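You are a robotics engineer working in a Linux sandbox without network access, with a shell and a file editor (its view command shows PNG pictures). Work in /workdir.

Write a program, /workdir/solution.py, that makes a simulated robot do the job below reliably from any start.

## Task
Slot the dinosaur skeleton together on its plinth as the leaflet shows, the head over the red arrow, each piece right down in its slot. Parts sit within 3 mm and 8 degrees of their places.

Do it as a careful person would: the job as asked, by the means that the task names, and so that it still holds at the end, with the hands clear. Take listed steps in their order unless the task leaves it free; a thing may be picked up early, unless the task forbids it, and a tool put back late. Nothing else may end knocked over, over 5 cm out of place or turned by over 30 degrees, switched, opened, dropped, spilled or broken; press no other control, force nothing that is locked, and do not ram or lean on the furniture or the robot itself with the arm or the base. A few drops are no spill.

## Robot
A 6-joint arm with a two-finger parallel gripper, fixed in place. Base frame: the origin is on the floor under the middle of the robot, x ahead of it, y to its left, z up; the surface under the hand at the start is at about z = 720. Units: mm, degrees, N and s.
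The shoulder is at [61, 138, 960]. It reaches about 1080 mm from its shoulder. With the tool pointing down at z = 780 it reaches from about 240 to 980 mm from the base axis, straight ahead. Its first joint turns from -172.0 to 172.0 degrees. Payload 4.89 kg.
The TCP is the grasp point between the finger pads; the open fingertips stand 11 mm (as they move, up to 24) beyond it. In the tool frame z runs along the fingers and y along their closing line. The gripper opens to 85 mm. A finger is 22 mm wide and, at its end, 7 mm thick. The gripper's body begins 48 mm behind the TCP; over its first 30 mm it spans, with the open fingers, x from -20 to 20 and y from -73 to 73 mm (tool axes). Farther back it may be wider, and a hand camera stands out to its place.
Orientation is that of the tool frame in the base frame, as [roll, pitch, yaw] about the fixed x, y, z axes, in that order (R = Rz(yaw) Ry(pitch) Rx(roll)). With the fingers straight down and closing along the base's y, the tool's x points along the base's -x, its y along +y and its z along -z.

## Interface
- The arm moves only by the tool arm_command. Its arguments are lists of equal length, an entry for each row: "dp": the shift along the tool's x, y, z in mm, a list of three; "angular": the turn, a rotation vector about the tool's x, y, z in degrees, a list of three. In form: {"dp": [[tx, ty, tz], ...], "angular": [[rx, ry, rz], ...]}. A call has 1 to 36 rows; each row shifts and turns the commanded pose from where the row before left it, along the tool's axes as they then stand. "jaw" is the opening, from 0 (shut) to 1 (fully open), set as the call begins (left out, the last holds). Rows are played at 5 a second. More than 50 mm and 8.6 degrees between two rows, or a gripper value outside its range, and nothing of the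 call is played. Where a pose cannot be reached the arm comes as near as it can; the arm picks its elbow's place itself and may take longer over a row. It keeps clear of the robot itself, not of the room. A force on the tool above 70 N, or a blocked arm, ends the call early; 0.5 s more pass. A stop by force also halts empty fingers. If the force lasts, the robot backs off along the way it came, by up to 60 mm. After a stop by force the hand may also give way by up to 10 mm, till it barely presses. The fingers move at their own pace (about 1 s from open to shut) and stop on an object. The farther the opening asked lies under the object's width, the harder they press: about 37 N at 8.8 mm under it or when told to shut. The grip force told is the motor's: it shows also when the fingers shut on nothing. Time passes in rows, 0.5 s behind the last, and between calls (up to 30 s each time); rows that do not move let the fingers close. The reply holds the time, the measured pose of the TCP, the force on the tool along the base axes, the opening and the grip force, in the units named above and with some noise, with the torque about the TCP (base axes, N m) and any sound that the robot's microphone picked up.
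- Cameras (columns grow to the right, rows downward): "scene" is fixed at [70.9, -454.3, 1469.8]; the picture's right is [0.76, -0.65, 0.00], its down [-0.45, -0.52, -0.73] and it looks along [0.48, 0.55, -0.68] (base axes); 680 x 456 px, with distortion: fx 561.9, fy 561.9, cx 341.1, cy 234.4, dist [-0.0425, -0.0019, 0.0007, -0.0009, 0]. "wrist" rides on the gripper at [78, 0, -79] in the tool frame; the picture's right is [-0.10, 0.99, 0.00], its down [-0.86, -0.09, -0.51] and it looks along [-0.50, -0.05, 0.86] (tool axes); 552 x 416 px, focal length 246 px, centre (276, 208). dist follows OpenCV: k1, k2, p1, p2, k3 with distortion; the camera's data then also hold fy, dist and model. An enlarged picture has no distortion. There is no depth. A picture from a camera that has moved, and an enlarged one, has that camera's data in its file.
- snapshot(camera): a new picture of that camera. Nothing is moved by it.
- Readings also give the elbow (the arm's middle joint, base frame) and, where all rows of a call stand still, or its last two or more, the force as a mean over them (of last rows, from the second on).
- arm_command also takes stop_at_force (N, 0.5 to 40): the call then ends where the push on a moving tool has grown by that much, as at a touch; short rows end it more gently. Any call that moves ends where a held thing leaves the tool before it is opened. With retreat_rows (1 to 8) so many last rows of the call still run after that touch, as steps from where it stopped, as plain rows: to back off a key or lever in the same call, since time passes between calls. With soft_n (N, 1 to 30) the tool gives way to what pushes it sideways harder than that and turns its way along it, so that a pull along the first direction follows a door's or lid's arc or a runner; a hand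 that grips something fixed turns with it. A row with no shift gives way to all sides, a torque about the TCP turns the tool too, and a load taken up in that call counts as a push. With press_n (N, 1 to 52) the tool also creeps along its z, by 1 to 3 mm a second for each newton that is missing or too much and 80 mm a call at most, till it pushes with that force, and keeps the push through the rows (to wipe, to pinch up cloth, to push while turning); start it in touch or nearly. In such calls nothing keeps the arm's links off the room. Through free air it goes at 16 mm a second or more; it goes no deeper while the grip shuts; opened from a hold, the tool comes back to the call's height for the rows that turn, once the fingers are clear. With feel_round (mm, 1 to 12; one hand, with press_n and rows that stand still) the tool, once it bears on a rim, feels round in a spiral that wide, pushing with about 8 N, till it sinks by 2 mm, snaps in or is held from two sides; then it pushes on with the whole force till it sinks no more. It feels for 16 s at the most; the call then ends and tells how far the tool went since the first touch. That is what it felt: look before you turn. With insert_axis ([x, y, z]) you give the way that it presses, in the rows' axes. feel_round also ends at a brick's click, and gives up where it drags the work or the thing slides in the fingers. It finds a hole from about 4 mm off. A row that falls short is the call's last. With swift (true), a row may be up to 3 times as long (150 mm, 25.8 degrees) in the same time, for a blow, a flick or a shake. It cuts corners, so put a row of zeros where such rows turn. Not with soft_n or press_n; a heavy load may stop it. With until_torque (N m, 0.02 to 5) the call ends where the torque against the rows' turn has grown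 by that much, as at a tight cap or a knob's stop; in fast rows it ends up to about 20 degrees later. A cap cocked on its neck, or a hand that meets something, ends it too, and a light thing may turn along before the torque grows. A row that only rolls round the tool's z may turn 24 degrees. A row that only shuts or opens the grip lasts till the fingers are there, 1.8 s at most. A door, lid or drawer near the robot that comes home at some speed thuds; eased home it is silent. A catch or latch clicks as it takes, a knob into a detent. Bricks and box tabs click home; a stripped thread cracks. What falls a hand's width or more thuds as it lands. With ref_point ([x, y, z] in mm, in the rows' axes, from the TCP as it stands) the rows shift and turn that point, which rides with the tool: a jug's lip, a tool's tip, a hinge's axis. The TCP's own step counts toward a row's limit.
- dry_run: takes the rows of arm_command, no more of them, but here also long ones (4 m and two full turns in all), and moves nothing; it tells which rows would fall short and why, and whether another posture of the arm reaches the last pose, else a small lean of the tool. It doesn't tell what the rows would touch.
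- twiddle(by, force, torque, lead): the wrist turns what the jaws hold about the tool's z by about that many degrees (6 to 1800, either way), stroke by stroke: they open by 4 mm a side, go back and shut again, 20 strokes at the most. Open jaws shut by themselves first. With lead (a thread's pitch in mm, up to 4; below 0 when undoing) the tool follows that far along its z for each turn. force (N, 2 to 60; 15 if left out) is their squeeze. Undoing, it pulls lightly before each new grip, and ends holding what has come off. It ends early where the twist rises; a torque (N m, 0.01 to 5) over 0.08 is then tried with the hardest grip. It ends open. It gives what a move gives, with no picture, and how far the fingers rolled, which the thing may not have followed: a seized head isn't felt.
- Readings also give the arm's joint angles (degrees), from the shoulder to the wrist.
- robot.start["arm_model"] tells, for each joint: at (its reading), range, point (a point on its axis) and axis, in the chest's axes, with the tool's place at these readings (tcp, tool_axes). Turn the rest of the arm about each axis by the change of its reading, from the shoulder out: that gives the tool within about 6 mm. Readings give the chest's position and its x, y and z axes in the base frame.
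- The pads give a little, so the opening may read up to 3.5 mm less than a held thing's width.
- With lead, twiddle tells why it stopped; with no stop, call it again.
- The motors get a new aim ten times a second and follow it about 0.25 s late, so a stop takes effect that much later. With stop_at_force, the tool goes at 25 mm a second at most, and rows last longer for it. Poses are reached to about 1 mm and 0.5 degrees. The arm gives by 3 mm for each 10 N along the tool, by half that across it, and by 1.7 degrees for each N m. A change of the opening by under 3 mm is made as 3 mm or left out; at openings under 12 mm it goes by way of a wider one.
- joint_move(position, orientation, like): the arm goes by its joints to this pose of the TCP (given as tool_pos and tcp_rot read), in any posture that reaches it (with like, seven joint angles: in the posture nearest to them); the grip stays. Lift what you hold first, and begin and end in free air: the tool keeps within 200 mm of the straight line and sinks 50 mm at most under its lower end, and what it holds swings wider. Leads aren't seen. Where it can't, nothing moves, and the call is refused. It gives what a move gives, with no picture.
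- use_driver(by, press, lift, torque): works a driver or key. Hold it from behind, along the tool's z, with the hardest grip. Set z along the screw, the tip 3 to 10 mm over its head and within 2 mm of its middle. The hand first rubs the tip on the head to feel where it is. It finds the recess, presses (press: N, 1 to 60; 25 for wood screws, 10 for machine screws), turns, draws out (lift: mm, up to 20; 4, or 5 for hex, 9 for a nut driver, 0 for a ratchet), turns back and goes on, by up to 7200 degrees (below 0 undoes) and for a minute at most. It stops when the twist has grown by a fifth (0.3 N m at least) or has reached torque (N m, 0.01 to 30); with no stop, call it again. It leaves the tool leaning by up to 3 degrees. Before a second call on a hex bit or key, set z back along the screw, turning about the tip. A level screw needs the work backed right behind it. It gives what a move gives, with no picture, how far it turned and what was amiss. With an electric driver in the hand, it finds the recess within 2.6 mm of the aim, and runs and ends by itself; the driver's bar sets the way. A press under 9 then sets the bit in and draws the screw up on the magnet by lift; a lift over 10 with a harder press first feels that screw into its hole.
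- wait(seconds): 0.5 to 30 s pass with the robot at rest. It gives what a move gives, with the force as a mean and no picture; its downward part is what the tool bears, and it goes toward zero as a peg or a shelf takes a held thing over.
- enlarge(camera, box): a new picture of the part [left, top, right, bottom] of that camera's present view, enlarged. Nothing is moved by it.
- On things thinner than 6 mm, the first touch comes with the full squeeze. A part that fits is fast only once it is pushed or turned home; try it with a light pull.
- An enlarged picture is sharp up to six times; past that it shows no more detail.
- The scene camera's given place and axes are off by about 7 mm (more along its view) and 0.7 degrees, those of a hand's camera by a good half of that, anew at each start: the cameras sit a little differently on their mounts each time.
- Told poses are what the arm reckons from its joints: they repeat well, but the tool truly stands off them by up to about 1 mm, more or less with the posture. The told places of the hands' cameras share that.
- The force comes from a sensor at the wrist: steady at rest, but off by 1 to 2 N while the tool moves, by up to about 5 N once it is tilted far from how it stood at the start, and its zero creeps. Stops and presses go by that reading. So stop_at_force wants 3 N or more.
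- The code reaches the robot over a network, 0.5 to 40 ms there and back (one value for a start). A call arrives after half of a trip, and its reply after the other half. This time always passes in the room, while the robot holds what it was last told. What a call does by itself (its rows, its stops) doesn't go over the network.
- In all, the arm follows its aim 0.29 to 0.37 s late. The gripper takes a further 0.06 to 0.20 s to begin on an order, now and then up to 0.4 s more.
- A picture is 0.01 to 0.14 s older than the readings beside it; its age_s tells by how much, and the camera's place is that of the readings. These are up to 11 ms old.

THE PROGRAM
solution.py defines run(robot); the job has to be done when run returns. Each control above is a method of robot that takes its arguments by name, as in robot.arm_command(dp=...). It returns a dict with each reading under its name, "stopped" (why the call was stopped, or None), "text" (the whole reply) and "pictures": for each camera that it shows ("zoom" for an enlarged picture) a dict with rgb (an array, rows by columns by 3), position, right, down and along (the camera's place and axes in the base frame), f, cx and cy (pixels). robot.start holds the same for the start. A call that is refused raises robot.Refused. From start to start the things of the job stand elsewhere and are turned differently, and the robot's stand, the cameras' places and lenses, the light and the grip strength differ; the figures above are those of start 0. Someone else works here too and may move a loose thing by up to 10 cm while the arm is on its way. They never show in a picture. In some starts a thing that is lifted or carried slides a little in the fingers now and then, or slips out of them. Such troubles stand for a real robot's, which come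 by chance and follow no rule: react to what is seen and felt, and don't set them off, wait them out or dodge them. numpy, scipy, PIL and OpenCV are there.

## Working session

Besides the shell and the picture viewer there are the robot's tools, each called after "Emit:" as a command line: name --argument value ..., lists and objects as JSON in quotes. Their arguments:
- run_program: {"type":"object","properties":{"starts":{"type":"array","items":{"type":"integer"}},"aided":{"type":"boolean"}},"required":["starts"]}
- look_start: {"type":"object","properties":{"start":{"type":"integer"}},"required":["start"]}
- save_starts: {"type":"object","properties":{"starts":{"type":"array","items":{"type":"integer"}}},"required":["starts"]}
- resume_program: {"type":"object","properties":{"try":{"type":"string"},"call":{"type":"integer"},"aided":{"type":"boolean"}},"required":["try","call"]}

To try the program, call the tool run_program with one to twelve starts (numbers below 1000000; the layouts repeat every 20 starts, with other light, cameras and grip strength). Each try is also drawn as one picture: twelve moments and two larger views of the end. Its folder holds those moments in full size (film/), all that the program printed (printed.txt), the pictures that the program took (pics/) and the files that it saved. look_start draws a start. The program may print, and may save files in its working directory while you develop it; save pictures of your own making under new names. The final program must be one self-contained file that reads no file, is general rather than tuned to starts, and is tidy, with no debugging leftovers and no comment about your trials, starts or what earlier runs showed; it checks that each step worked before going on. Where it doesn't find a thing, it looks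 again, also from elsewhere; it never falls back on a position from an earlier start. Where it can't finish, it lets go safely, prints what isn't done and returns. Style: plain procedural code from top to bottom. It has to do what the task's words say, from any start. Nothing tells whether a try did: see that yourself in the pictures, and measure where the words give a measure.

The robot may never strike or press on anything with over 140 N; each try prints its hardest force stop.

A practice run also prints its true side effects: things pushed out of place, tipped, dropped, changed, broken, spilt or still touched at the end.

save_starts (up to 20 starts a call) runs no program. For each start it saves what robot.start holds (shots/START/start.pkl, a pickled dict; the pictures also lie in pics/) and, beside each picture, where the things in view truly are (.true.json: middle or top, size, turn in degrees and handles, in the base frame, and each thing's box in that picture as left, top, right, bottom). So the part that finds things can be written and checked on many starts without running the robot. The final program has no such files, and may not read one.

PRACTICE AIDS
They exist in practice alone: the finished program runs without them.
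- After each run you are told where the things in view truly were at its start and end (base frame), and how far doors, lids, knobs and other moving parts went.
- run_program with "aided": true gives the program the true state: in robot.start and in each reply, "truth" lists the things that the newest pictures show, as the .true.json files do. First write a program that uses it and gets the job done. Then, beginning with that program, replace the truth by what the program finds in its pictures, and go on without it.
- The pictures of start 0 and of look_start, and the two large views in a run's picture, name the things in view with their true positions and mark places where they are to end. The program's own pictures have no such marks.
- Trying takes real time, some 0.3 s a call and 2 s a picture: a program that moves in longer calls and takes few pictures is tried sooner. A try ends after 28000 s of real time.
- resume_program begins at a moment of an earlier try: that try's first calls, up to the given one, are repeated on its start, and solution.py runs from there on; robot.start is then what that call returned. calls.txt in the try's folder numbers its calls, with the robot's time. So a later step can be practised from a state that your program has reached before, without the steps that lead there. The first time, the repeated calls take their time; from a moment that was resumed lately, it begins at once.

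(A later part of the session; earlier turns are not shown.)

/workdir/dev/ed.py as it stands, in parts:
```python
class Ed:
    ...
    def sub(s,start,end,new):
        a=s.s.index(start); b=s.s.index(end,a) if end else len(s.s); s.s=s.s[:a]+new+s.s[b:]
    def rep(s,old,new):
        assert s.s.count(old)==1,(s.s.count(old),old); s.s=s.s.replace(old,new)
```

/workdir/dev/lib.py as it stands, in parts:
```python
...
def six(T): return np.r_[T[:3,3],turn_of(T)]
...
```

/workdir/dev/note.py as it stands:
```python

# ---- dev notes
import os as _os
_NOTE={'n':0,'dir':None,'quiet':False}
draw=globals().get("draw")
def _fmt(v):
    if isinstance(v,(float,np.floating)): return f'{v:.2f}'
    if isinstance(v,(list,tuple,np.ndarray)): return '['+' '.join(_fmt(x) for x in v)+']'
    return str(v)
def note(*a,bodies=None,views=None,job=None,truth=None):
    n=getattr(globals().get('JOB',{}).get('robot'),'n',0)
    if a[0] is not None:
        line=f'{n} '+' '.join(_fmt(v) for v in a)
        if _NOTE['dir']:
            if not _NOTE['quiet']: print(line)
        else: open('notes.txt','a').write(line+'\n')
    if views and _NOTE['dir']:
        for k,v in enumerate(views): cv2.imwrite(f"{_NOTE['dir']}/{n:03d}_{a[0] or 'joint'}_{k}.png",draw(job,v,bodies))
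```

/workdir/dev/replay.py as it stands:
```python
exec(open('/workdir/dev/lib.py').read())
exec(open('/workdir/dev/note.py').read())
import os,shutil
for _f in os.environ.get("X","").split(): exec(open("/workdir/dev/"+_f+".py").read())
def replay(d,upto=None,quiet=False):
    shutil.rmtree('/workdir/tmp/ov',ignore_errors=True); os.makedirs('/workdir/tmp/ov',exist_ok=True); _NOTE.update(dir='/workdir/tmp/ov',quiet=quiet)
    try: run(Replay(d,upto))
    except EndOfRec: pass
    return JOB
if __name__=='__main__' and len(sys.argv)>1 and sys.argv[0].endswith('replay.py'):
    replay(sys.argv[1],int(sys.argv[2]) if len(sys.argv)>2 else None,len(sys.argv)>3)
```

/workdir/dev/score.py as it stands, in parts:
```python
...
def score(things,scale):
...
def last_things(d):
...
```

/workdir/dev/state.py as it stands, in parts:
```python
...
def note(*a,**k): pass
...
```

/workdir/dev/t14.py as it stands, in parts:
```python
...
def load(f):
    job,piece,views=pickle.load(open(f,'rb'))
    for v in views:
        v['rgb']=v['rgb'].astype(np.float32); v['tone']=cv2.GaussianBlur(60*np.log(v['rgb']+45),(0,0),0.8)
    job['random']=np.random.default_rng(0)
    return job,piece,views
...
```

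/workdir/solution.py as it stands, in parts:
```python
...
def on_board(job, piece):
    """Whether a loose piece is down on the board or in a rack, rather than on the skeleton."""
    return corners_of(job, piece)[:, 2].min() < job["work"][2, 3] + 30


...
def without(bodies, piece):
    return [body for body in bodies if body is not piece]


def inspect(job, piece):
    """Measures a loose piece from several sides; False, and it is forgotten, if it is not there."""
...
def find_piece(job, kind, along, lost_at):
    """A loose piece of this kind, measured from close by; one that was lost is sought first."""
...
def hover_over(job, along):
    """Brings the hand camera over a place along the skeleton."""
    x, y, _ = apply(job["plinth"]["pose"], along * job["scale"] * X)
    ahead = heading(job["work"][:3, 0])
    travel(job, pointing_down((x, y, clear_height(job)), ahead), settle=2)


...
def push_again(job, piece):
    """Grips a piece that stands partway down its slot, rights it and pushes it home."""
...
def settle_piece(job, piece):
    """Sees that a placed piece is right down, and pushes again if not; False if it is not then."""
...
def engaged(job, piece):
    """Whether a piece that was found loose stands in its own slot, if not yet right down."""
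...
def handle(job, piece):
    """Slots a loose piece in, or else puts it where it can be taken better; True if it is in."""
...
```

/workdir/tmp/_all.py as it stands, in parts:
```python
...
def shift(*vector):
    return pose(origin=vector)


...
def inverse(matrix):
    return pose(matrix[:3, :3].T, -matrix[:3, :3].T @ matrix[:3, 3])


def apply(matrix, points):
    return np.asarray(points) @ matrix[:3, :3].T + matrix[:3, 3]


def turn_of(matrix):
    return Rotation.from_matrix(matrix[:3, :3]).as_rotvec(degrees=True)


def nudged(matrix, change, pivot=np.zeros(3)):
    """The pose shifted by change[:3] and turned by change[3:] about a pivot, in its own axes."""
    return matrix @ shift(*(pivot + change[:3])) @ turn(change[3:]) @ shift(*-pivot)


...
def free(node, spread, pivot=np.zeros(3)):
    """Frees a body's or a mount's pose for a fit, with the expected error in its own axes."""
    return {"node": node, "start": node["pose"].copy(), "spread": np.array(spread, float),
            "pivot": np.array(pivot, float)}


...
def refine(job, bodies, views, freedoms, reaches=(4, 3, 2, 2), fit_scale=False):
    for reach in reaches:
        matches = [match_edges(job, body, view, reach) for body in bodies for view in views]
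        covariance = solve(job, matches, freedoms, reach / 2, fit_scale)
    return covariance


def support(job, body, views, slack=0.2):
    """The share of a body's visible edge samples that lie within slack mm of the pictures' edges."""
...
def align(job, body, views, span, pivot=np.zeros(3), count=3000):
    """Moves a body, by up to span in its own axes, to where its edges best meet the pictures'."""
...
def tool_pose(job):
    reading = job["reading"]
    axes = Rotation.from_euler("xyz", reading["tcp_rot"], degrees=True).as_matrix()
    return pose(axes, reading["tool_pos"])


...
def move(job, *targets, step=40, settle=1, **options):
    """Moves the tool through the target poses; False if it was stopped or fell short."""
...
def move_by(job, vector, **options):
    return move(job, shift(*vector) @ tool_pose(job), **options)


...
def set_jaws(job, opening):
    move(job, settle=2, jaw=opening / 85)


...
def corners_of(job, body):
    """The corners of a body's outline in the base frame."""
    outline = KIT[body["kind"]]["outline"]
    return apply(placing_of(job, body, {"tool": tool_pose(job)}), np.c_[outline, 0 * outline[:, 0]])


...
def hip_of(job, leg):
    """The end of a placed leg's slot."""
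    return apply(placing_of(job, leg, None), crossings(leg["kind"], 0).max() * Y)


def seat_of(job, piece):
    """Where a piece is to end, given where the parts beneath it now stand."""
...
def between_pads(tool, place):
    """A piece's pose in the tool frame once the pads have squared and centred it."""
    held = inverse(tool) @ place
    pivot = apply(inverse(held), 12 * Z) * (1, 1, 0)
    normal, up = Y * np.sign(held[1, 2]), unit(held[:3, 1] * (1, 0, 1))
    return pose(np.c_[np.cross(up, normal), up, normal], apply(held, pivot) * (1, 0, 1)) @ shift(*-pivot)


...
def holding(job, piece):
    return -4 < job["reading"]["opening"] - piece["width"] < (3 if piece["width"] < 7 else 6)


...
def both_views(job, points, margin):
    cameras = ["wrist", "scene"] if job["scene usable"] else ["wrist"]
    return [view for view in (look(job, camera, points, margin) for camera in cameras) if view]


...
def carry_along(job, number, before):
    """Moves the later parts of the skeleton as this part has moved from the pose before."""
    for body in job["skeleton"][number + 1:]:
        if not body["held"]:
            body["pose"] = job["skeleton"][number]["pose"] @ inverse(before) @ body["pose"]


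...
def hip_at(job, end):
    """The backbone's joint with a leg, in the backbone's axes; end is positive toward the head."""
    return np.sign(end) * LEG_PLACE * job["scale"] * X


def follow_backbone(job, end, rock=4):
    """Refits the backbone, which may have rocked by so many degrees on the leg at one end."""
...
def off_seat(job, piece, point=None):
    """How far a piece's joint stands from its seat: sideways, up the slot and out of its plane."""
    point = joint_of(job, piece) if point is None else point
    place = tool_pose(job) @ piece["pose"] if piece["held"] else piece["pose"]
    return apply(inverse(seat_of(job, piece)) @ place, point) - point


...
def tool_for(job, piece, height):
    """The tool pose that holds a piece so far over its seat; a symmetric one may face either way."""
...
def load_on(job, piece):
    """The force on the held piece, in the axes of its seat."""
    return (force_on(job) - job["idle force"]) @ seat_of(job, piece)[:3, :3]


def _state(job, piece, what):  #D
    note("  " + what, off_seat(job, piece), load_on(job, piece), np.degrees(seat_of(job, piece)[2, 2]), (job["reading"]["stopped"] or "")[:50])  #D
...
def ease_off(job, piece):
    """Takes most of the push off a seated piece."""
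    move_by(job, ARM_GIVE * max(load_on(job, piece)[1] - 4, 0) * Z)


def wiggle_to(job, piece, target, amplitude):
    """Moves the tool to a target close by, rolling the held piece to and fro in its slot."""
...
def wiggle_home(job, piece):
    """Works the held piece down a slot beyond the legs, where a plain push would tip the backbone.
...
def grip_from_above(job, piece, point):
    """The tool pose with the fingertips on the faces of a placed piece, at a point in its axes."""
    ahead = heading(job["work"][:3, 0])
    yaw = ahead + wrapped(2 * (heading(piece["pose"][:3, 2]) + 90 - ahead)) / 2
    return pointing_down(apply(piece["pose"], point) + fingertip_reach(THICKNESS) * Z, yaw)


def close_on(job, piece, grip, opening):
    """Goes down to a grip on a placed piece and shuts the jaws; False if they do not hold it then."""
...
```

View /workdir/tmp/m.png

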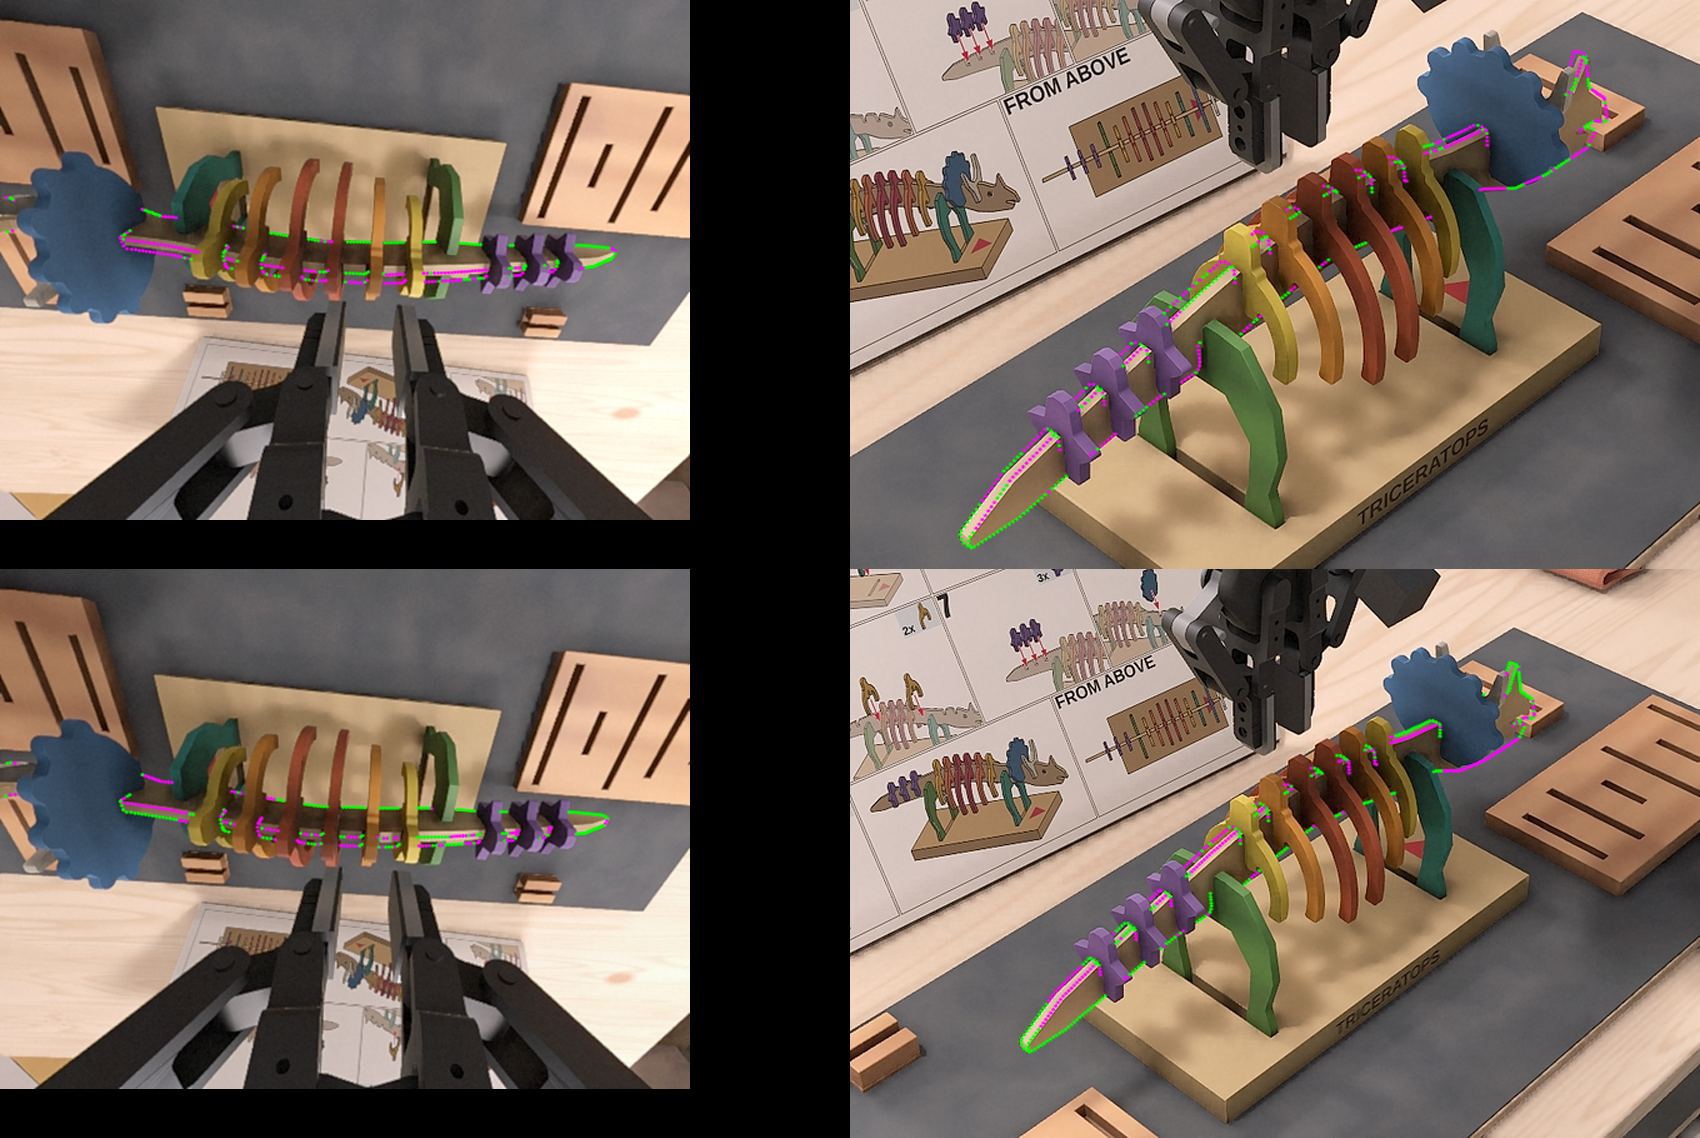

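```bash
cd /workdir && cat > dev/t17.py <<'E'
exec(open('/workdir/dev/replay.py').read())
for n in (391,393,400,405,431):
    st,views,end,rock=pickle.load(open(f'/workdir/tmp/fb_{n}.pkl','rb'))
    for mode in ('as is','seat','wide'):
        job=pickle.loads(st); bb=job['skeleton'][3]
        vs=[dict(v,mount=job['mounts'][c]) for v,c in zip(views,('wrist','scene'))]
        before=bb['pose']; hip=hip_at(job,end)
        if mode=='as is': print(n,'before',six(inverse(seat_of(job,bb))@before))
        if mode=='seat': bb['pose']=seat_of(job,bb); carry_along(job,3,before)
        if mode=='wide':
            align(job,bb,vs,rock*np.array([0.6,0.2,0.2,0.4,0.2,1]),hip,count=200*rock)
            refine(job,[bb],vs,[free(bb,[2,0.7,0.6,1.5,0.7,2],hip)],(6,4,3,2,2))
        else:
            align(job,bb,vs,rock*np.array([0.6,0.2,0,0,0.2,1]),hip,count=200*rock)
            refine(job,[bb],vs,[free(bb,[2,0.7,0.2,0.5,0.5,2],hip)],(4,2,2))
        print('  ',mode,six(inverse(seat_of(job,bb))@bb['pose']),[round(support(job,bb,[v]),2) for v in vs])
E
python3 dev/t17.py
```

```text
391 before [-0.39  7.08 -0.44 -4.09 -0.25 -4.59]
   as is [-0.84  1.75 -0.6  -4.13 -0.41  0.34] [np.float64(0.45), np.float64(0.4)]
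   seat [ 0.25 -0.41 -0.38  2.28  0.05  0.06] [np.float64(0.65), np.float64(0.89)]
   wide [ 0.05 -0.16 -0.27  2.52  0.09  0.06] [np.float64(0.58), np.float64(0.84)]
393 before [-0.84  1.75 -0.6  -4.13 -0.41  0.34]
   as is [ 0.01 -0.19 -0.46 -3.16 -0.51 -0.06] [np.float64(0.49), np.float64(0.53)]
   seat [ 0.17 -0.31 -0.37  2.32  0.11  0.  ] [np.float64(0.68), np.float64(0.91)]
   wide [ 0.39 -0.6  -0.64  2.53  0.08  0.06] [np.float64(0.66), np.float64(0.85)]
400 before [ 0.01 -0.19 -0.46 -3.16 -0.51 -0.06]
   as is [ 1.34 -1.55  1.1  -1.66  0.58  0.29] [np.float64(0.49), np.float64(0.43)]
   seat [ 0.28 -0.48 -0.45  2.28  0.06  0.07] [np.float64(0.58), np.float64(0.89)]
   wide [ 0.78 -0.98 -0.96  2.63  0.06  0.12] [np.float64(0.62), np.float64(0.88)]
405 before [ 1.34 -1.55  1.1  -1.66  0.58  0.29]
   as is [ 0.01 -0.09  0.87  0.27  0.44  0.02] [np.float64(0.37), np.float64(0.58)]
   seat [-0.44  0.3   0.09  2.52  0.29 -0.05] [np.float64(0.72), np.float64(0.85)]
   wide [ 0.11 -0.41 -0.44  2.5   0.23 -0.06] [np.float64(0.62), np.float64(0.83)]
431 before [ 1.58  1.83  0.04 -1.74 -0.3  -1.41]
   as is [ 1.06 -0.68 -0.23 -0.24 -0.14  0.13] [np.float64(0.55), np.float64(0.88)]
   seat [ 1.27 -1.02 -0.54 -0.04 -0.16  0.17] [np.float64(0.59), np.float64(0.9)]
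   wide [ 1.9  -1.62 -1.07  0.07 -0.17  0.19] [np.float64(0.58), np.float64(0.88)]
```

```bash
cd /workdir && python3 dev/score.py 039 040 045 2>&1 | cut -c1-330
```

```text
039_start20 worst 97.7 fo77[-0.1 -5.0 2.6]6 hi-77[4.1 -1.0 6.6]5 ba0[4.0 25.0 -6.8]24 la-10[5.9 23.8 -5.2]22 la11[-15.5 23.8 -4.9]22 me-32[11.0 17.2 4.0]25 | rock 1 11 10 3 15 18 18 | lifts 15 enters 14 regrips 17 reseats 15 inspects 49
039_start21 worst 2.7 ho137[-0.2 2.6 0.9]1 | rock 3 7 13 0 6 | lifts 14 enters 14 regrips 6 reseats 6 inspects 14
039_start22 worst 243.8 sm-53[-227.2 -48.5 -74.0]0 sm53[128.6 -47.3 -72.7]0 ta-104[-111.4 -48.6 -87.5]0 ta-129[-86.5 -48.6 -80.2]0 ta-154[-61.8 -48.6 -72.2]0 fr110[177.0 87.3 -87.7]0 | rock  | lifts 7 enters 7 regrips 1 reseats 1 inspects 7
039_start23 worst 2.1 me32[1.5 0.1 -1.1]1 ho137[1.1 -0.4 1.7]2 | rock 0 5 4 0 23 | lifts 14 enters 14 regrips 6 reseats 5 inspects 14
Traceback (most recent call last):
  File "/workdir/dev/score.py", line 29, in <module>
    scale=float(re.search(r'scale (\S+)',N)[1])/(1000 if 'permille' in N else 1)
                ~~~~~~~~~~~~~~~~~~~~~~~~~~~^^^
TypeError: 'NoneType' object is not subscriptable
```

```bash
cd /workdir && python3 dev/score.py 039_start27 040_start22 040_start24 040_start25 040_start26 040_start29 2>&1 | cut -c1-330; python3 - <<'E'
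exec(open('/workdir/dev/score.py').read())
for d in ('039_start21','040_start25'):
    for o in sorted(last_things(d),key=lambda o:o['name']): print({k:o[k] for k in o if k not in('box','size')})
    break
E
```

```text
039_start27 worst 1.0  | rock 0 12 15 1 14 | lifts 14 enters 14 regrips 10 reseats 10 inspects 14
040_start22 worst 2.6 la-10[-1.9 -0.3 -0.3]1 sm-53[-1.9 -0.7 -0.1]1 ta-104[-1.6 -0.9 -0.6]1 ta-129[-1.9 -0.6 -0.3]2 ho137[-0.6 1.1 2.3]2 | rock 0 11 14 0 19 | lifts 14 enters 14 regrips 4 reseats 4 inspects 14
040_start24 worst 2.7 la-10[-2.7 -0.1 -0.1]3 me-32[-2.0 0.4 0.2]2 sm-53[-1.8 0.8 0.0]0 | rock 0 4 16 3 13 | lifts 15 enters 14 regrips 8 reseats 8 inspects 16
040_start25 worst 1.5  | rock 0 13 15 3 16 | lifts 14 enters 14 regrips 8 reseats 8 inspects 14
040_start26 worst 2.3 ta-129[1.0 -1.0 0.0]4 ta-154[0.4 -1.0 0.9]4 ho137[0.7 2.0 0.8]1 | rock 1 6 15 0 16 | lifts 14 enters 14 regrips 9 reseats 9 inspects 14
040_start29 worst 1.8  | rock 1 12 7 0 1 | lifts 14 enters 14 regrips 15 reseats 7 inspects 21
{'name': 'backbone', 'centre': [607.0, -30.0, 832.0], 'yaw': -85.0, 'tilt': 0, 'foot_top_z': [800.0, 865.0]}
{'name': 'black work board', 'centre': [601.0, -34.0, 735.0], 'yaw': -86.0, 'tilt': 0, 'foot_top_z': [723.0, 747.0]}
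{'name': 'dinosaur plinth', 'centre': [607.0, -34.0, 741.0], 'yaw': -86.0, 'tilt': 0, 'foot_top_z': [731.0, 750.0]}
{'name': 'foreleg piece', 'centre': [613.0, -110.0, 790.0], 'yaw': 94.0, 'tilt': 0, 'foot_top_z': [737.0, 842.0]}
{'name': 'hind leg piece', 'centre': [601.0, 42.0, 790.0], 'yaw': -86.0, 'tilt': 0, 'foot_top_z': [737.0, 842.0]}
{'name': 'horn piece', 'centre': [619.0, -169.0, 851.0], 'yaw': 95.0, 'tilt': 1, 'foot_top_z': [823.0, 878.0]}
{'name': 'large rib', 'centre': [606.0, -24.0, 836.0], 'yaw': -85.0, 'tilt': 0, 'foot_top_z': [792.0, 881.0]}
{'name': 'large rib', 'centre': [608.0, -45.0, 836.0], 'yaw': 95.0, 'tilt': 1, 'foot_top_z': [791.0, 881.0]}
{'name': 'medium rib', 'centre': [610.0, -66.0, 839.0], 'yaw': 95.0, 'tilt': 1, 'foot_top_z': [800.0, 878.0]}
{'name': 'medium rib', 'centre': [605.0, -3.0, 840.0], 'yaw': 95.0, 'tilt': 1, 'foot_top_z': [800.0, 879.0]}
{'name': 'neck frill', 'centre': [616.0, -143.0, 857.0], 'yaw': 95.0, 'tilt': 1, 'foot_top_z': [823.0, 892.0]}
{'name': 'small rib', 'centre': [611.0, -87.0, 841.0], 'yaw': 95.0, 'tilt': 0, 'foot_top_z': [807.0, 874.0]}
{'name': 'small rib', 'centre': [603.0, 18.0, 842.0], 'yaw': 95.0, 'tilt': 0, 'foot_top_z': [808.0, 875.0]}
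{'name': 'tail bone', 'centre': [595.0, 118.0, 826.0], 'yaw': 95.0, 'tilt': 1, 'foot_top_z': [806.0, 846.0]}
{'name': 'tail bone', 'centre': [599.0, 69.0, 841.0], 'yaw': 94.0, 'tilt': 1, 'foot_top_z': [821.0, 861.0]}
{'name': 'tail bone', 'centre': [597.0, 93.0, 834.0], 'yaw': 95.0, 'tilt': 0, 'foot_top_z': [814.0, 853.0]}
```

```bash
cd /workdir && cat dev/ed.py && python3 - <<'E'
import re
s=open('dev/t17.py').read()
s=s.replace("rock*np.array([0.6,0.2,0.2,0.4,0.2,1])","rock*np.array([0.6,0.2,0,0.5,0.2,1])").replace("[2,0.7,0.6,1.5,0.7,2],hip)],(6,4,3,2,2)","[2,0.7,0.2,1.5,0.5,2],hip)],(4,3,2,2)")
open('dev/t17.py','w').write(s)
E
python3 dev/t17.py
```

```text
class Ed:
    def __init__(s,name):
        import glob; s.p=glob.glob(f'/workdir/src/{name}*')[0]; s.s=open(s.p).read()
    def __enter__(s): return s
    def __exit__(s,t,*a):
        if t is None: open(s.p,'w').write(s.s)
    def sub(s,start,end,new):
        a=s.s.index(start); b=s.s.index(end,a) if end else len(s.s); s.s=s.s[:a]+new+s.s[b:]
    def rep(s,old,new):
        assert s.s.count(old)==1,(s.s.count(old),old); s.s=s.s.replace(old,new)
391 before [-0.39  7.08 -0.44 -4.09 -0.25 -4.59]
   as is [-0.84  1.75 -0.6  -4.13 -0.41  0.34] [np.float64(0.45), np.float64(0.4)]
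   seat [ 0.25 -0.41 -0.38  2.28  0.05  0.06] [np.float64(0.65), np.float64(0.89)]
   wide [-0.08 -0.   -0.13  2.54  0.09  0.06] [np.float64(0.56), np.float64(0.84)]
393 before [-0.84  1.75 -0.6  -4.13 -0.41  0.34]
   as is [ 0.01 -0.19 -0.46 -3.16 -0.51 -0.06] [np.float64(0.49), np.float64(0.53)]
   seat [ 0.17 -0.31 -0.37  2.32  0.11  0.  ] [np.float64(0.68), np.float64(0.91)]
   wide [ 0.75 -1.06 -1.01  2.56  0.01  0.14] [np.float64(0.74), np.float64(0.85)]
400 before [ 0.01 -0.19 -0.46 -3.16 -0.51 -0.06]
   as is [ 1.34 -1.55  1.1  -1.66  0.58  0.29] [np.float64(0.49), np.float64(0.43)]
   seat [ 0.28 -0.48 -0.45  2.28  0.06  0.07] [np.float64(0.58), np.float64(0.89)]
   wide [ 0.16 -0.32 -0.35  2.62  0.08  0.09] [np.float64(0.52), np.float64(0.89)]
405 before [ 1.34 -1.55  1.1  -1.66  0.58  0.29]
   as is [ 0.01 -0.09  0.87  0.27  0.44  0.02] [np.float64(0.37), np.float64(0.58)]
   seat [-0.44  0.3   0.09  2.52  0.29 -0.05] [np.float64(0.72), np.float64(0.85)]
   wide [-0.52  0.5   0.23  2.76  0.27 -0.01] [np.float64(0.66), np.float64(0.84)]
431 before [ 1.58  1.83  0.04 -1.74 -0.3  -1.41]
   as is [ 1.06 -0.68 -0.23 -0.24 -0.14  0.13] [np.float64(0.55), np.float64(0.88)]
   seat [ 1.27 -1.02 -0.54 -0.04 -0.16  0.17] [np.float64(0.59), np.float64(0.9)]
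   wide [ 1.05 -0.67 -0.24 -0.08 -0.13  0.14] [np.float64(0.52), np.float64(0.87)]
```

```bash
cd /workdir && python3 - <<'E'
import sys; sys.path.insert(0,'dev')
from ed import Ed
with Ed('80') as e:
    e.sub('''    views = both_views(job, corners_of(job, backbone), 10 + 2 * rock)''','''    carry_along(job, 3, before)
    note("    bb"''','''    views = both_views(job, corners_of(job, backbone), 10 + 2 * rock)
    _, gap, astray = off_seat(job, backbone, hip)
    backbone["pose"] = before @ shift(0, max(-gap, 0), -astray)
    align(job, backbone, views, rock * np.array([0.6, 0.2, 0, 0.4, 0.2, 1]), hip, count=250 * rock)
    refine(job, [backbone], views, [free(backbone, [2, 0.7, 0.15, 1.5, 0.5, 2], hip)], (4, 2, 2))
''')
    e.sub('''def wiggle_home''','''def drive_home''','''def wiggle_home(job, piece):
    """Works the held piece down a slot beyond the legs, where a plain push would tip the backbone.

    Rolled to and fro, the slot's sides slip in turn under a light push. What rocking is left, the
    hand leans with, or the piece would jam.
    """
    backbone, hip = job["skeleton"][3], hip_at(job, piece["along"])
    rest, last_gap = backbone["pose"], np.inf
    for _ in range(20):
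        follow_backbone(job, piece["along"])
        _state(job, piece, "push")  #D
        gap, push = off_seat(job, piece)[1], load_on(job, piece)[1]
        bears = gap < 1.3 and (last_gap - gap < 0.4 or push > 3)
        if bears or gap < 0.3 or push > 10 or not holding(job, piece):
            break
        sliding = gap > 12 and last_gap - gap > 0.7
        rock = 0 if sliding else turn_of(inverse(rest) @ backbone["pose"])[2]
        rocked = nudged(rest, np.array([0, 0, 0, 0, 0, rock]), hip) @ inverse(backbone["pose"])
        lead, amplitude = (4, 7) if sliding else (2.2, 5)
        wiggle_to(job, piece, rocked @ tool_for(job, piece, max(gap - lead, -0.7)), amplitude)
        last_gap = gap


''')
    e.sub('''    backbone, leg, scale = job["skeleton"][3], job["skeleton"][1 if end''','''def settle_backbone''','''    backbone, leg, scale = job["skeleton"][3], job["skeleton"][1 if end > 0 else 2], job["scale"]
    before, seat, hip = backbone["pose"], seat_of(job, backbone), hip_at(job, end)
    align(job, leg, views, [0, 0, 0, 6, 0, 0], count=100)
    refine(job, [leg], views, [free(leg, [0.1, 0.1, 0.2, 3, 0.2, 0.05])])
    aside, gap, _ = off_seat(job, backbone, hip)
    grip = grip_from_above(job, backbone, hip + 16 * scale * Y)
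    held = between_pads(grip, before)
    astray = (hip_of(job, leg) - apply(grip @ held, hip - 11 * scale * Y)) * (1, 1, 0)
    note("  leg", off_seat(job, leg, 92 * Y), astray, [support(job, leg, [v]) for v in views], bodies=[leg], views=views, job=job)  #D
    if close_on(job, backbone, grip, 26):
        if gap > 9:
            move(job, shift(0, 0, 2) @ grip, shift(*(astray + 2 * Z)) @ grip, step=1.5)
            move(job, shift(*(astray + (7 - gap) * Z)) @ grip, step=1.2, stop_at_force=8)
        home = seat @ shift(-np.clip(aside / 2, -0.8, 0.8), 0, 0) @ inverse(held)
        note("  entered", (tool_pose(job) - home)[:3, 3], job["reading"]["force"], (job["reading"]["stopped"] or "")[:50])  #D
        move(job, shift(0, 0, -5.5) @ home, step=1.2, stop_at_force=18)
        note("  reseat", (tool_pose(job) - home)[:3, 3], job["reading"]["force"], (job["reading"]["stopped"] or "")[:50])  #D
        ease_off(job, backbone)
        move_by(job, (home - tool_pose(job))[:3, 3] * (1, 1, 0))
        note("  centred", (tool_pose(job) - home)[:3, 3], job["reading"]["force"])  #D
        set_jaws(job, 20)
        backbone["pose"] = tool_pose(job) @ held
        carry_along(job, 3, before)


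''')
    e.rep('''        note("BACK", *offsets.values())  #D''','''        note("BACK", *offsets.values(), turn_of(inverse(seat_of(job, backbone)) @ backbone["pose"])[0])  #D''')
E
grep -h -A6 -E "BACK" runs/040_start2[24569]/notes.txt | grep -E "BACK|centred|leg " | cut -c1-100 | head -120
```

```text
133 BACK [0.38 0.09 -0.09] [0.38 1.20 -0.32]
353 BACK [-0.73 0.04 -0.35] [-0.73 0.07 -0.14]
420 BACK [0.87 12.62 -1.01] [1.37 0.29 0.03]
420   leg [-0.43 0.21 -2.37] [-0.28 4.15 -0.00] [0.92 0.95]
428   centred [0.02 0.10 -0.46] [3.00 3.30 6.00]
434 BACK [-1.12 0.01 0.04] [-1.11 1.08 0.25]
513 BACK [0.40 12.70 -0.06] [0.91 0.34 -0.01]
513   leg [-0.31 0.20 -2.81] [0.53 4.04 -0.00] [0.94 0.96]
521   centred [0.24 0.19 -0.28] [0.50 1.40 6.10]
527 BACK [-0.91 -0.06 -0.54] [-0.91 0.20 0.01]
568 BACK [-0.52 -0.16 0.08] [-0.52 0.01 -0.09]
650 BACK [-1.64 1.10 0.07] [-0.72 17.74 -1.84]
650   leg [0.02 -0.03 -1.65] [-1.43 -0.12 -0.00] [0.93 0.91]
658   centred [0.18 -1.43 9.25] [1.60 -1.50 0.40]
664 BACK [0.49 0.23 0.06] [0.69 8.07 0.16]
664   leg [-0.01 0.05 0.34] [-0.21 -0.19 0.00] [0.91 0.93]
670   centred [0.26 -0.04 -0.20] [1.20 -1.20 5.00]
676 BACK [-1.07 0.19 -0.30] [-1.07 0.16 -0.18]
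140 BACK [-2.41 -0.55 -0.29] [-2.41 -0.18 -0.48]
140   leg [0.52 -0.32 -2.85] [-0.53 0.45 0.00] [0.67 0.96]
146   centred [-0.08 -1.09 -0.29] [0.00 3.10 6.60]
152 BACK [1.22 -0.31 -0.74] [1.22 -0.63 -0.14]
152   leg [-0.07 -0.08 0.30] [-0.66 0.91 0.00] [0.65 0.94]
158   centred [0.25 -0.68 0.06] [0.10 -4.00 6.30]
164 BACK [0.43 -0.81 -0.59] [0.43 -0.85 -0.53]
437 BACK [1.96 -0.72 -1.01] [1.97 -0.63 0.10]
437   leg [0.54 -0.21 1.35] [0.20 0.63 0.00] [0.70 0.94]
443   centred [0.36 -0.53 -0.34] [0.80 -2.60 4.20]
449 BACK [1.15 -0.74 -0.76] [1.15 -0.67 -0.11]
507 BACK [0.86 7.53 -1.07] [1.06 -0.22 0.17]
507   leg [-0.02 -0.07 0.35] [-1.03 1.00 0.00] [0.77 0.92]
513   centred [-0.02 -0.35 -0.56] [3.20 -4.50 4.50]
519 BACK [0.30 -0.85 -0.43] [0.31 -0.02 -0.16]
598 BACK [1.14 12.34 -0.29] [1.64 -0.01 0.03]
598   leg [-0.00 -0.05 -1.31] [-0.51 3.33 -0.00] [0.83 0.85]
606   centred [-0.30 1.17 -0.65] [1.50 1.40 6.40]
612 BACK [-1.18 -0.75 -0.44] [-1.17 -0.14 -0.14]
670 BACK [-0.35 -0.65 -0.45] [-0.24 5.35 -0.27]
670   leg [0.40 -0.15 -1.30] [-0.47 0.64 0.00] [0.59 0.94]
676   centred [0.26 0.51 -0.99] [0.60 6.10 5.00]
682 BACK [-0.69 -0.68 -0.57] [-0.69 -0.85 -0.57]
755 BACK [0.63 -0.37 -0.42] [1.54 16.26 -2.66]
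755   leg [0.43 -0.11 0.03] [-2.58 0.15 -0.00] [0.64 0.95]
763   centred [0.41 -0.67 -1.91] [-0.50 -1.40 4.40]
769 BACK [2.28 -0.98 -0.41] [2.28 -1.18 -1.05]
769   leg [-0.03 -0.08 0.94] [-0.55 1.32 0.00] [0.55 0.89]
775   centred [0.16 0.22 -0.21] [0.30 -3.50 5.50]
781 BACK [-0.51 -0.66 -0.65] [-0.51 -0.77 -0.55]
132 BACK [1.68 0.11 -0.22] [1.69 1.99 0.29]
132   leg [-0.18 0.11 1.78] [0.19 -0.29 0.00] [0.94 0.95]
138   centred [-0.33 -0.27 -0.13] [-2.00 -2.10 5.10]
144 BACK [0.63 0.06 0.05] [0.63 0.32 -0.07]
370 BACK [0.72 0.25 -0.15] [0.72 0.50 0.23]
440 BACK [0.32 13.31 -0.37] [0.84 0.53 -0.05]
440   leg [-0.08 0.18 -2.33] [0.00 3.64 -0.00] [0.90 0.96]
448   centred [0.31 0.07 -0.40] [-0.20 0.40 4.80]
454 BACK [-2.73 0.27 0.03] [-2.72 2.54 0.09]
454   leg [-0.12 0.11 -3.12] [0.19 0.34 0.00] [0.94 0.94]
460   centred [0.13 0.32 -0.09] [-0.50 0.00 4.60]
466 BACK [0.69 0.21 0.06] [0.69 0.45 0.31]
545 BACK [1.04 13.35 0.25] [1.56 0.59 -0.03]
545   leg [-0.06 0.15 -2.04] [0.55 4.04 -0.00] [0.93 0.95]
553   centred [0.20 0.49 -0.19] [-0.90 -0.40 4.50]
559 BACK [-2.35 0.20 -0.30] [-2.35 1.70 0.12]
559   leg [-0.05 0.12 -2.71] [0.24 0.34 0.00] [0.96 0.93]
565   centred [0.03 0.45 0.27] [-0.50 4.00 6.00]
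571 BACK [0.30 0.16 -0.12] [0.30 0.34 0.48]
612 BACK [-2.45 0.29 -0.08] [-2.42 3.27 0.30]
612   leg [-0.16 0.16 -2.66] [0.15 0.11 0.00] [0.95 0.93]
618   centred [-0.24 0.02 -0.92] [1.40 1.40 2.30]
624 BACK [0.43 0.50 -0.10] [0.43 0.54 0.35]
700 BACK [-3.03 0.36 -0.04] [-2.49 13.45 -0.42]
700   leg [-0.15 0.18 0.03] [-0.38 -3.44 -0.00] [0.90 0.92]
708   centred [-0.10 -0.13 0.56] [-1.30 0.40 5.10]
714 BACK [2.68 0.17 -0.19] [2.68 0.30 -0.15]
714   leg [-0.24 0.13 2.72] [-0.19 -0.13 0.00] [0.86 0.95]
720   centred [-0.17 -0.10 0.50] [-0.20 -2.30 4.50]
726 BACK [-0.53 -0.09 0.06] [-0.53 0.22 -0.38]
134 BACK [2.14 -0.15 -0.25] [2.16 2.41 0.00]
134   leg [0.15 -0.19 2.15] [0.13 -0.13 0.00] [0.79 0.96]
140   centred [0.37 -0.48 -0.70] [1.50 -1.10 2.90]
146 BACK [0.57 2.34 0.07] [0.59 0.27 0.45]
146   leg [0.26 -0.16 0.67] [0.15 0.07 0.00] [0.90 0.91]
152   centred [0.06 -0.74 0.88] [0.00 0.80 0.90]
158 BACK [0.48 0.23 0.10] [0.48 0.36 0.54]
389 BACK [1.20 0.20 0.38] [1.20 0.05 0.19]
444 BACK [1.75 3.62 0.77] [1.80 0.13 -0.07]
444   leg [0.21 -0.16 1.85] [0.74 0.21 0.00] [0.95 0.92]
450   centred [0.06 -0.51 -0.56] [-1.00 -2.00 5.20]
456 BACK [0.37 0.16 0.31] [0.37 0.43 0.05]
530 BACK [-6.18 25.24 2.54] [-4.09 0.34 0.09]
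530   leg [0.20 -0.13 -1.32] [2.77 -3.11 -0.00] [0.91 0.89]
538   centred [0.25 0.98 11.49] [0.60 2.50 3.30]
544 BACK [-1.14 12.72 0.57] [-0.68 1.03 0.28]
544   leg [0.16 -0.17 4.17] [0.60 -4.39 -0.00] [0.83 0.94]
552   centred [0.08 -0.09 12.15] [-1.20 -2.00 0.50]
558 BACK [-1.52 12.99 0.00] [-1.07 1.35 0.25]
558   leg [0.14 -0.07 1.78] [0.15 -2.44 -0.00] [0.94 0.93]
566   centred [-0.42 0.21 0.40] [0.30 -1.20 5.90]
572 BACK [-2.23 0.21 0.35] [-2.22 1.27 0.35]
572   leg [0.12 -0.09 -2.37] [0.30 0.04 0.00] [0.85 0.96]
578   centred [0.21 0.30 0.02] [0.60 2.30 5.50]
584 BACK [0.46 0.22 0.18] [0.46 -0.04 0.36]
639 BACK [0.01 -0.04 0.37] [0.01 0.25 0.48]
712 BACK [-0.90 1.05 0.22] [-0.14 16.21 -0.35]
712   leg [0.19 -0.07 -0.88] [0.00 -0.37 -0.00] [0.77 0.93]
720   centred [0.17 -0.32 -0.51] [1.90 0.00 4.30]
726 BACK [2.20 0.23 0.25] [2.20 0.28 0.27]
726   leg [0.20 -0.08 2.21] [0.30 0.04 0.00] [0.74 0.96]
732   centred [0.30 -0.26 -0.02] [-0.20 -1.60 4.90]
738 BACK [0.21 0.26 0.24] [0.22 0.28 0.58]
209 BACK [2.20 -0.05 0.01] [2.21 1.64 0.38]
209   leg [0.14 -0.30 2.43] [0.64 -0.32 0.00] [0.63 0.96]
215   centred [0.02 -0.32 0.12] [-0.40 -2.40 4.70]
221 BACK [0.90 1.29 0.09] [0.91 -0.11 -0.03]
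221   leg [0.06 -0.12 0.55] [0.02 0.46 0.00] [0.63 0.94]
227   centred [-0.23 0.17 0.66] [1.00 -2.40 4.30]
233 BACK [-0.59 -0.19 0.14] [-0.59 0.06 -0.03]
622 BACK [-1.75 0.34 0.44] [-1.75 0.26 0.20]
622   leg [0.05 -0.13 -2.08] [0.39 0.45 0.00] [0.85 0.92]
```

```bash
cd /workdir && python3 - <<'E'
import sys; sys.path.insert(0,'dev')
from ed import Ed
with Ed('90') as e:
    e.sub('def add_piece','def set_up','''def join_skeleton(job, piece, found_in_slot):
    """Counts a piece that is in its slot with the skeleton; False if it is not right down there."""
    job["loose"] = without(job["loose"], piece)
    job["skeleton"].append(piece)
    measured = found_in_slot and piece["kind"] != "backbone"
    seen_home = measured and off_seat(job, piece)[1] < 1.5
    if measured and not seen_home:
        push_again(job, piece)
    if settle_piece(job, piece) or seen_home:
        note("DONE")  #D
        del piece["views"]
        return True
    job["skeleton"].pop()
    return False


def add_piece(job, kind, along):
    """Finds a piece of this kind and slots it in at its place; False if that cannot be done."""
    piece, job["failed grips"], misfits = None, [], 0
    for _ in range(20):
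        lost_at = piece and piece.get("last held at", piece["pose"][:3, 3])
        if not (piece and inspect(job, piece)):
            piece = find_piece(job, kind, along, lost_at)
        if not piece or misfits == 3:
            break
        if len(job["skeleton"]) > 3 and not on_board(job, piece):
            hover_over(job, 0)
            follow_backbone(job, along, 10)
        found_in_slot = engaged(job, piece)
        if found_in_slot or handle(job, piece):
            if join_skeleton(job, piece, found_in_slot):
                return True
            misfits += 1
    return False


''')
E
dev/build.sh final; awk 'length>100 {print NR": "$0}' solution.py | grep -v '"[-0-9]'; cat src/10_models.py | cut -c1-110 | head -20
```

```text
unused {'run'}
long [110, 490, 824, 920, 922, 1057, 1189, 1248, 1271, 1274, 1276, 1283, 1286, 1308, 1382, 1468, 1540, 1556, 1578, 1591, 1657, 1786, 1900] lines 2008
110: TANGENTS = np.array([way / np.linalg.norm(way) for way in np.array([*np.ndindex(3, 3, 3)])[:13] - 1])
490:     """The share of a body's visible edge samples that lie within slack mm of the pictures' edges."""
824:     hits = [look_up(colour_mask(view, body["kind"]), project(view, visible_face(job, body, view))[0])
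920:     """Discounts guesses off the board, and those seen edge-on, which would fit any straight edge."""
922:     openness = abs((unit(np.minimum((-80, 0, 300) - places, (20, 0, 300)) * (1, 0, 1)) * normals).sum(1))
1057:     """Fits a loose piece to its close views, also rolled in its plane if need be; gives its merit."""
1189:     leaflet = [(LEAFLET_FOOT + z / 2, y, z) for y in range(-340, 341, 12) for z in range(30, 270, 12)]
1248:     return pose(np.c_[np.cross(up, normal), up, normal], apply(held, pivot) * (1, 0, 1)) @ shift(*-pivot)
1271:         tips = nudged(tips, np.array([0, 0, 0, np.copysign(askew, tips[2, 1]), 0, 0]), -depth / 2 * Z)
1274:                           "final": final, "width": THICKNESS, "approach": depth + 10, "askew": askew,
1276:                           "cost": (abs(lean) / 10 if final else 8) + 4 * (opening < 22) + askew / 5})
1283:     normal, (closing, toward) = np.copysign(1, place[2, 2]) * Z, apply(turn(angle * Z), (way * X, Y))
1286:     tips = (x, y, 0) - np.clip(lean / 3.5, -11, 11) * cosine * toward + (11 * abs(sine) - 2.3) * normal
1308:     A cross piece goes on a free spot. The backbone is too long for that: it is laid across the legs.
1382:     """Routes that carry a held piece from start to end as low as the things about allow, best first."""
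1468:     if (inverse(tool) @ tool_pose(job))[2, 3] > (swing - 4.5 if swing else 4 - 0.4 * grip["approach"]):
1540:         struck(others, arm_plates(shift(*step) @ tool, 11, 2)).sum() for step in (0 * Z, way, 60 * Z)))
1556:     return support(job, body, views) > 0.55 or any(support(job, body, [view]) > 0.78 for view in views)
1578:     """Follows the plinth, which stands loose, and seeks it if it has gone; False if it is not found.
1591:         plinth["pose"] = shift(*found["pose"][:2, 3], height) @ turn(heading(found["pose"][:3, 0]) * Z)
1657:     """The tool pose that holds a piece so far over its seat; a symmetric one may face either way."""
1786:     """Goes down to a grip on a placed piece and shuts the jaws; False if they do not hold it then."""
1900:     return right_way and abs(axes[2, 2]) > 0.97 and gap < mouth and abs(aside) < 9 and abs(astray) < 4
# Outlines of the kit's plates in mm at nominal size. The cross pieces are symmetric: their right
# halves are given, with y up from the foot.
HALF_OUTLINES = {
    "foreleg": """
        12.5,73 21.2,53.9 19.3,30.6 16.4,17.5 16.3,1.4 17.8,0 34.1,0 35.6,1.4 35.7,17 31.7,30.7
        38.5,53.8 35.7,78.8 21.3,103.9 11.7,105.9 5.2,105.7 3.2,102.6 3.2,92.4""",
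    "hind leg": """
        15.5,73.1 29.8,54 27.9,31 25,17.4 25,1.9 26.2,0 42.9,0 44.4,1.5 44.3,17.7 40.4,30.8
        47.2,54 44.4,79 26.5,104 12.7,105.9 5.2,105.9 3.2,102.9 3.2,92.6""",
    "large rib": """
        3.2,60.6 3.2,50.1 5.1,47.1 10.4,47.2 11.5,48.4 12.1,54.7 14.2,55.1 20.8,50.4 27.7,42.5
        31.8,34.9 35.2,24.6 36.9,12.5 35.9,1.3 37.1,0 43.4,0 44.7,1.4 45.4,13.9 43.7,27.8
        39.2,41.8 32.1,53.9 23.8,62.5 12.1,69.7 11.4,72.1 8.5,73 7.6,85.7 3.7,89.5""",
    "medium rib": """
        3.2,49.9 3.2,39.5 5.1,36.5 10,36.5 11.4,37.5 11.7,42.9 14,43.7 18.8,39.9 24.2,32.7
        27.9,24.2 29.4,16.9 29.7,9.6 28.6,1.3 30.2,0 36.5,0 37.8,1.6 38.7,12.3 37.1,24.6 33.7,35.4
        27.5,46 20.7,52.8 12.1,58.4 11.4,61 8.8,62.5 7.4,74.6 4.4,78.7""",
    "small rib": """
        3.2,38.4 3.2,27.9 5.1,25 10.3,25 11.4,26 11.8,29.7 14.1,30.5 16.7,27.8 20,22.2 21.8,15.5
        21.9,8.1 20.4,1.4 21.7,0 28.3,0 29.8,1.3 30.9,11 29.9,21.3 26.2,31.6 20.9,39.2 12,46.5
```

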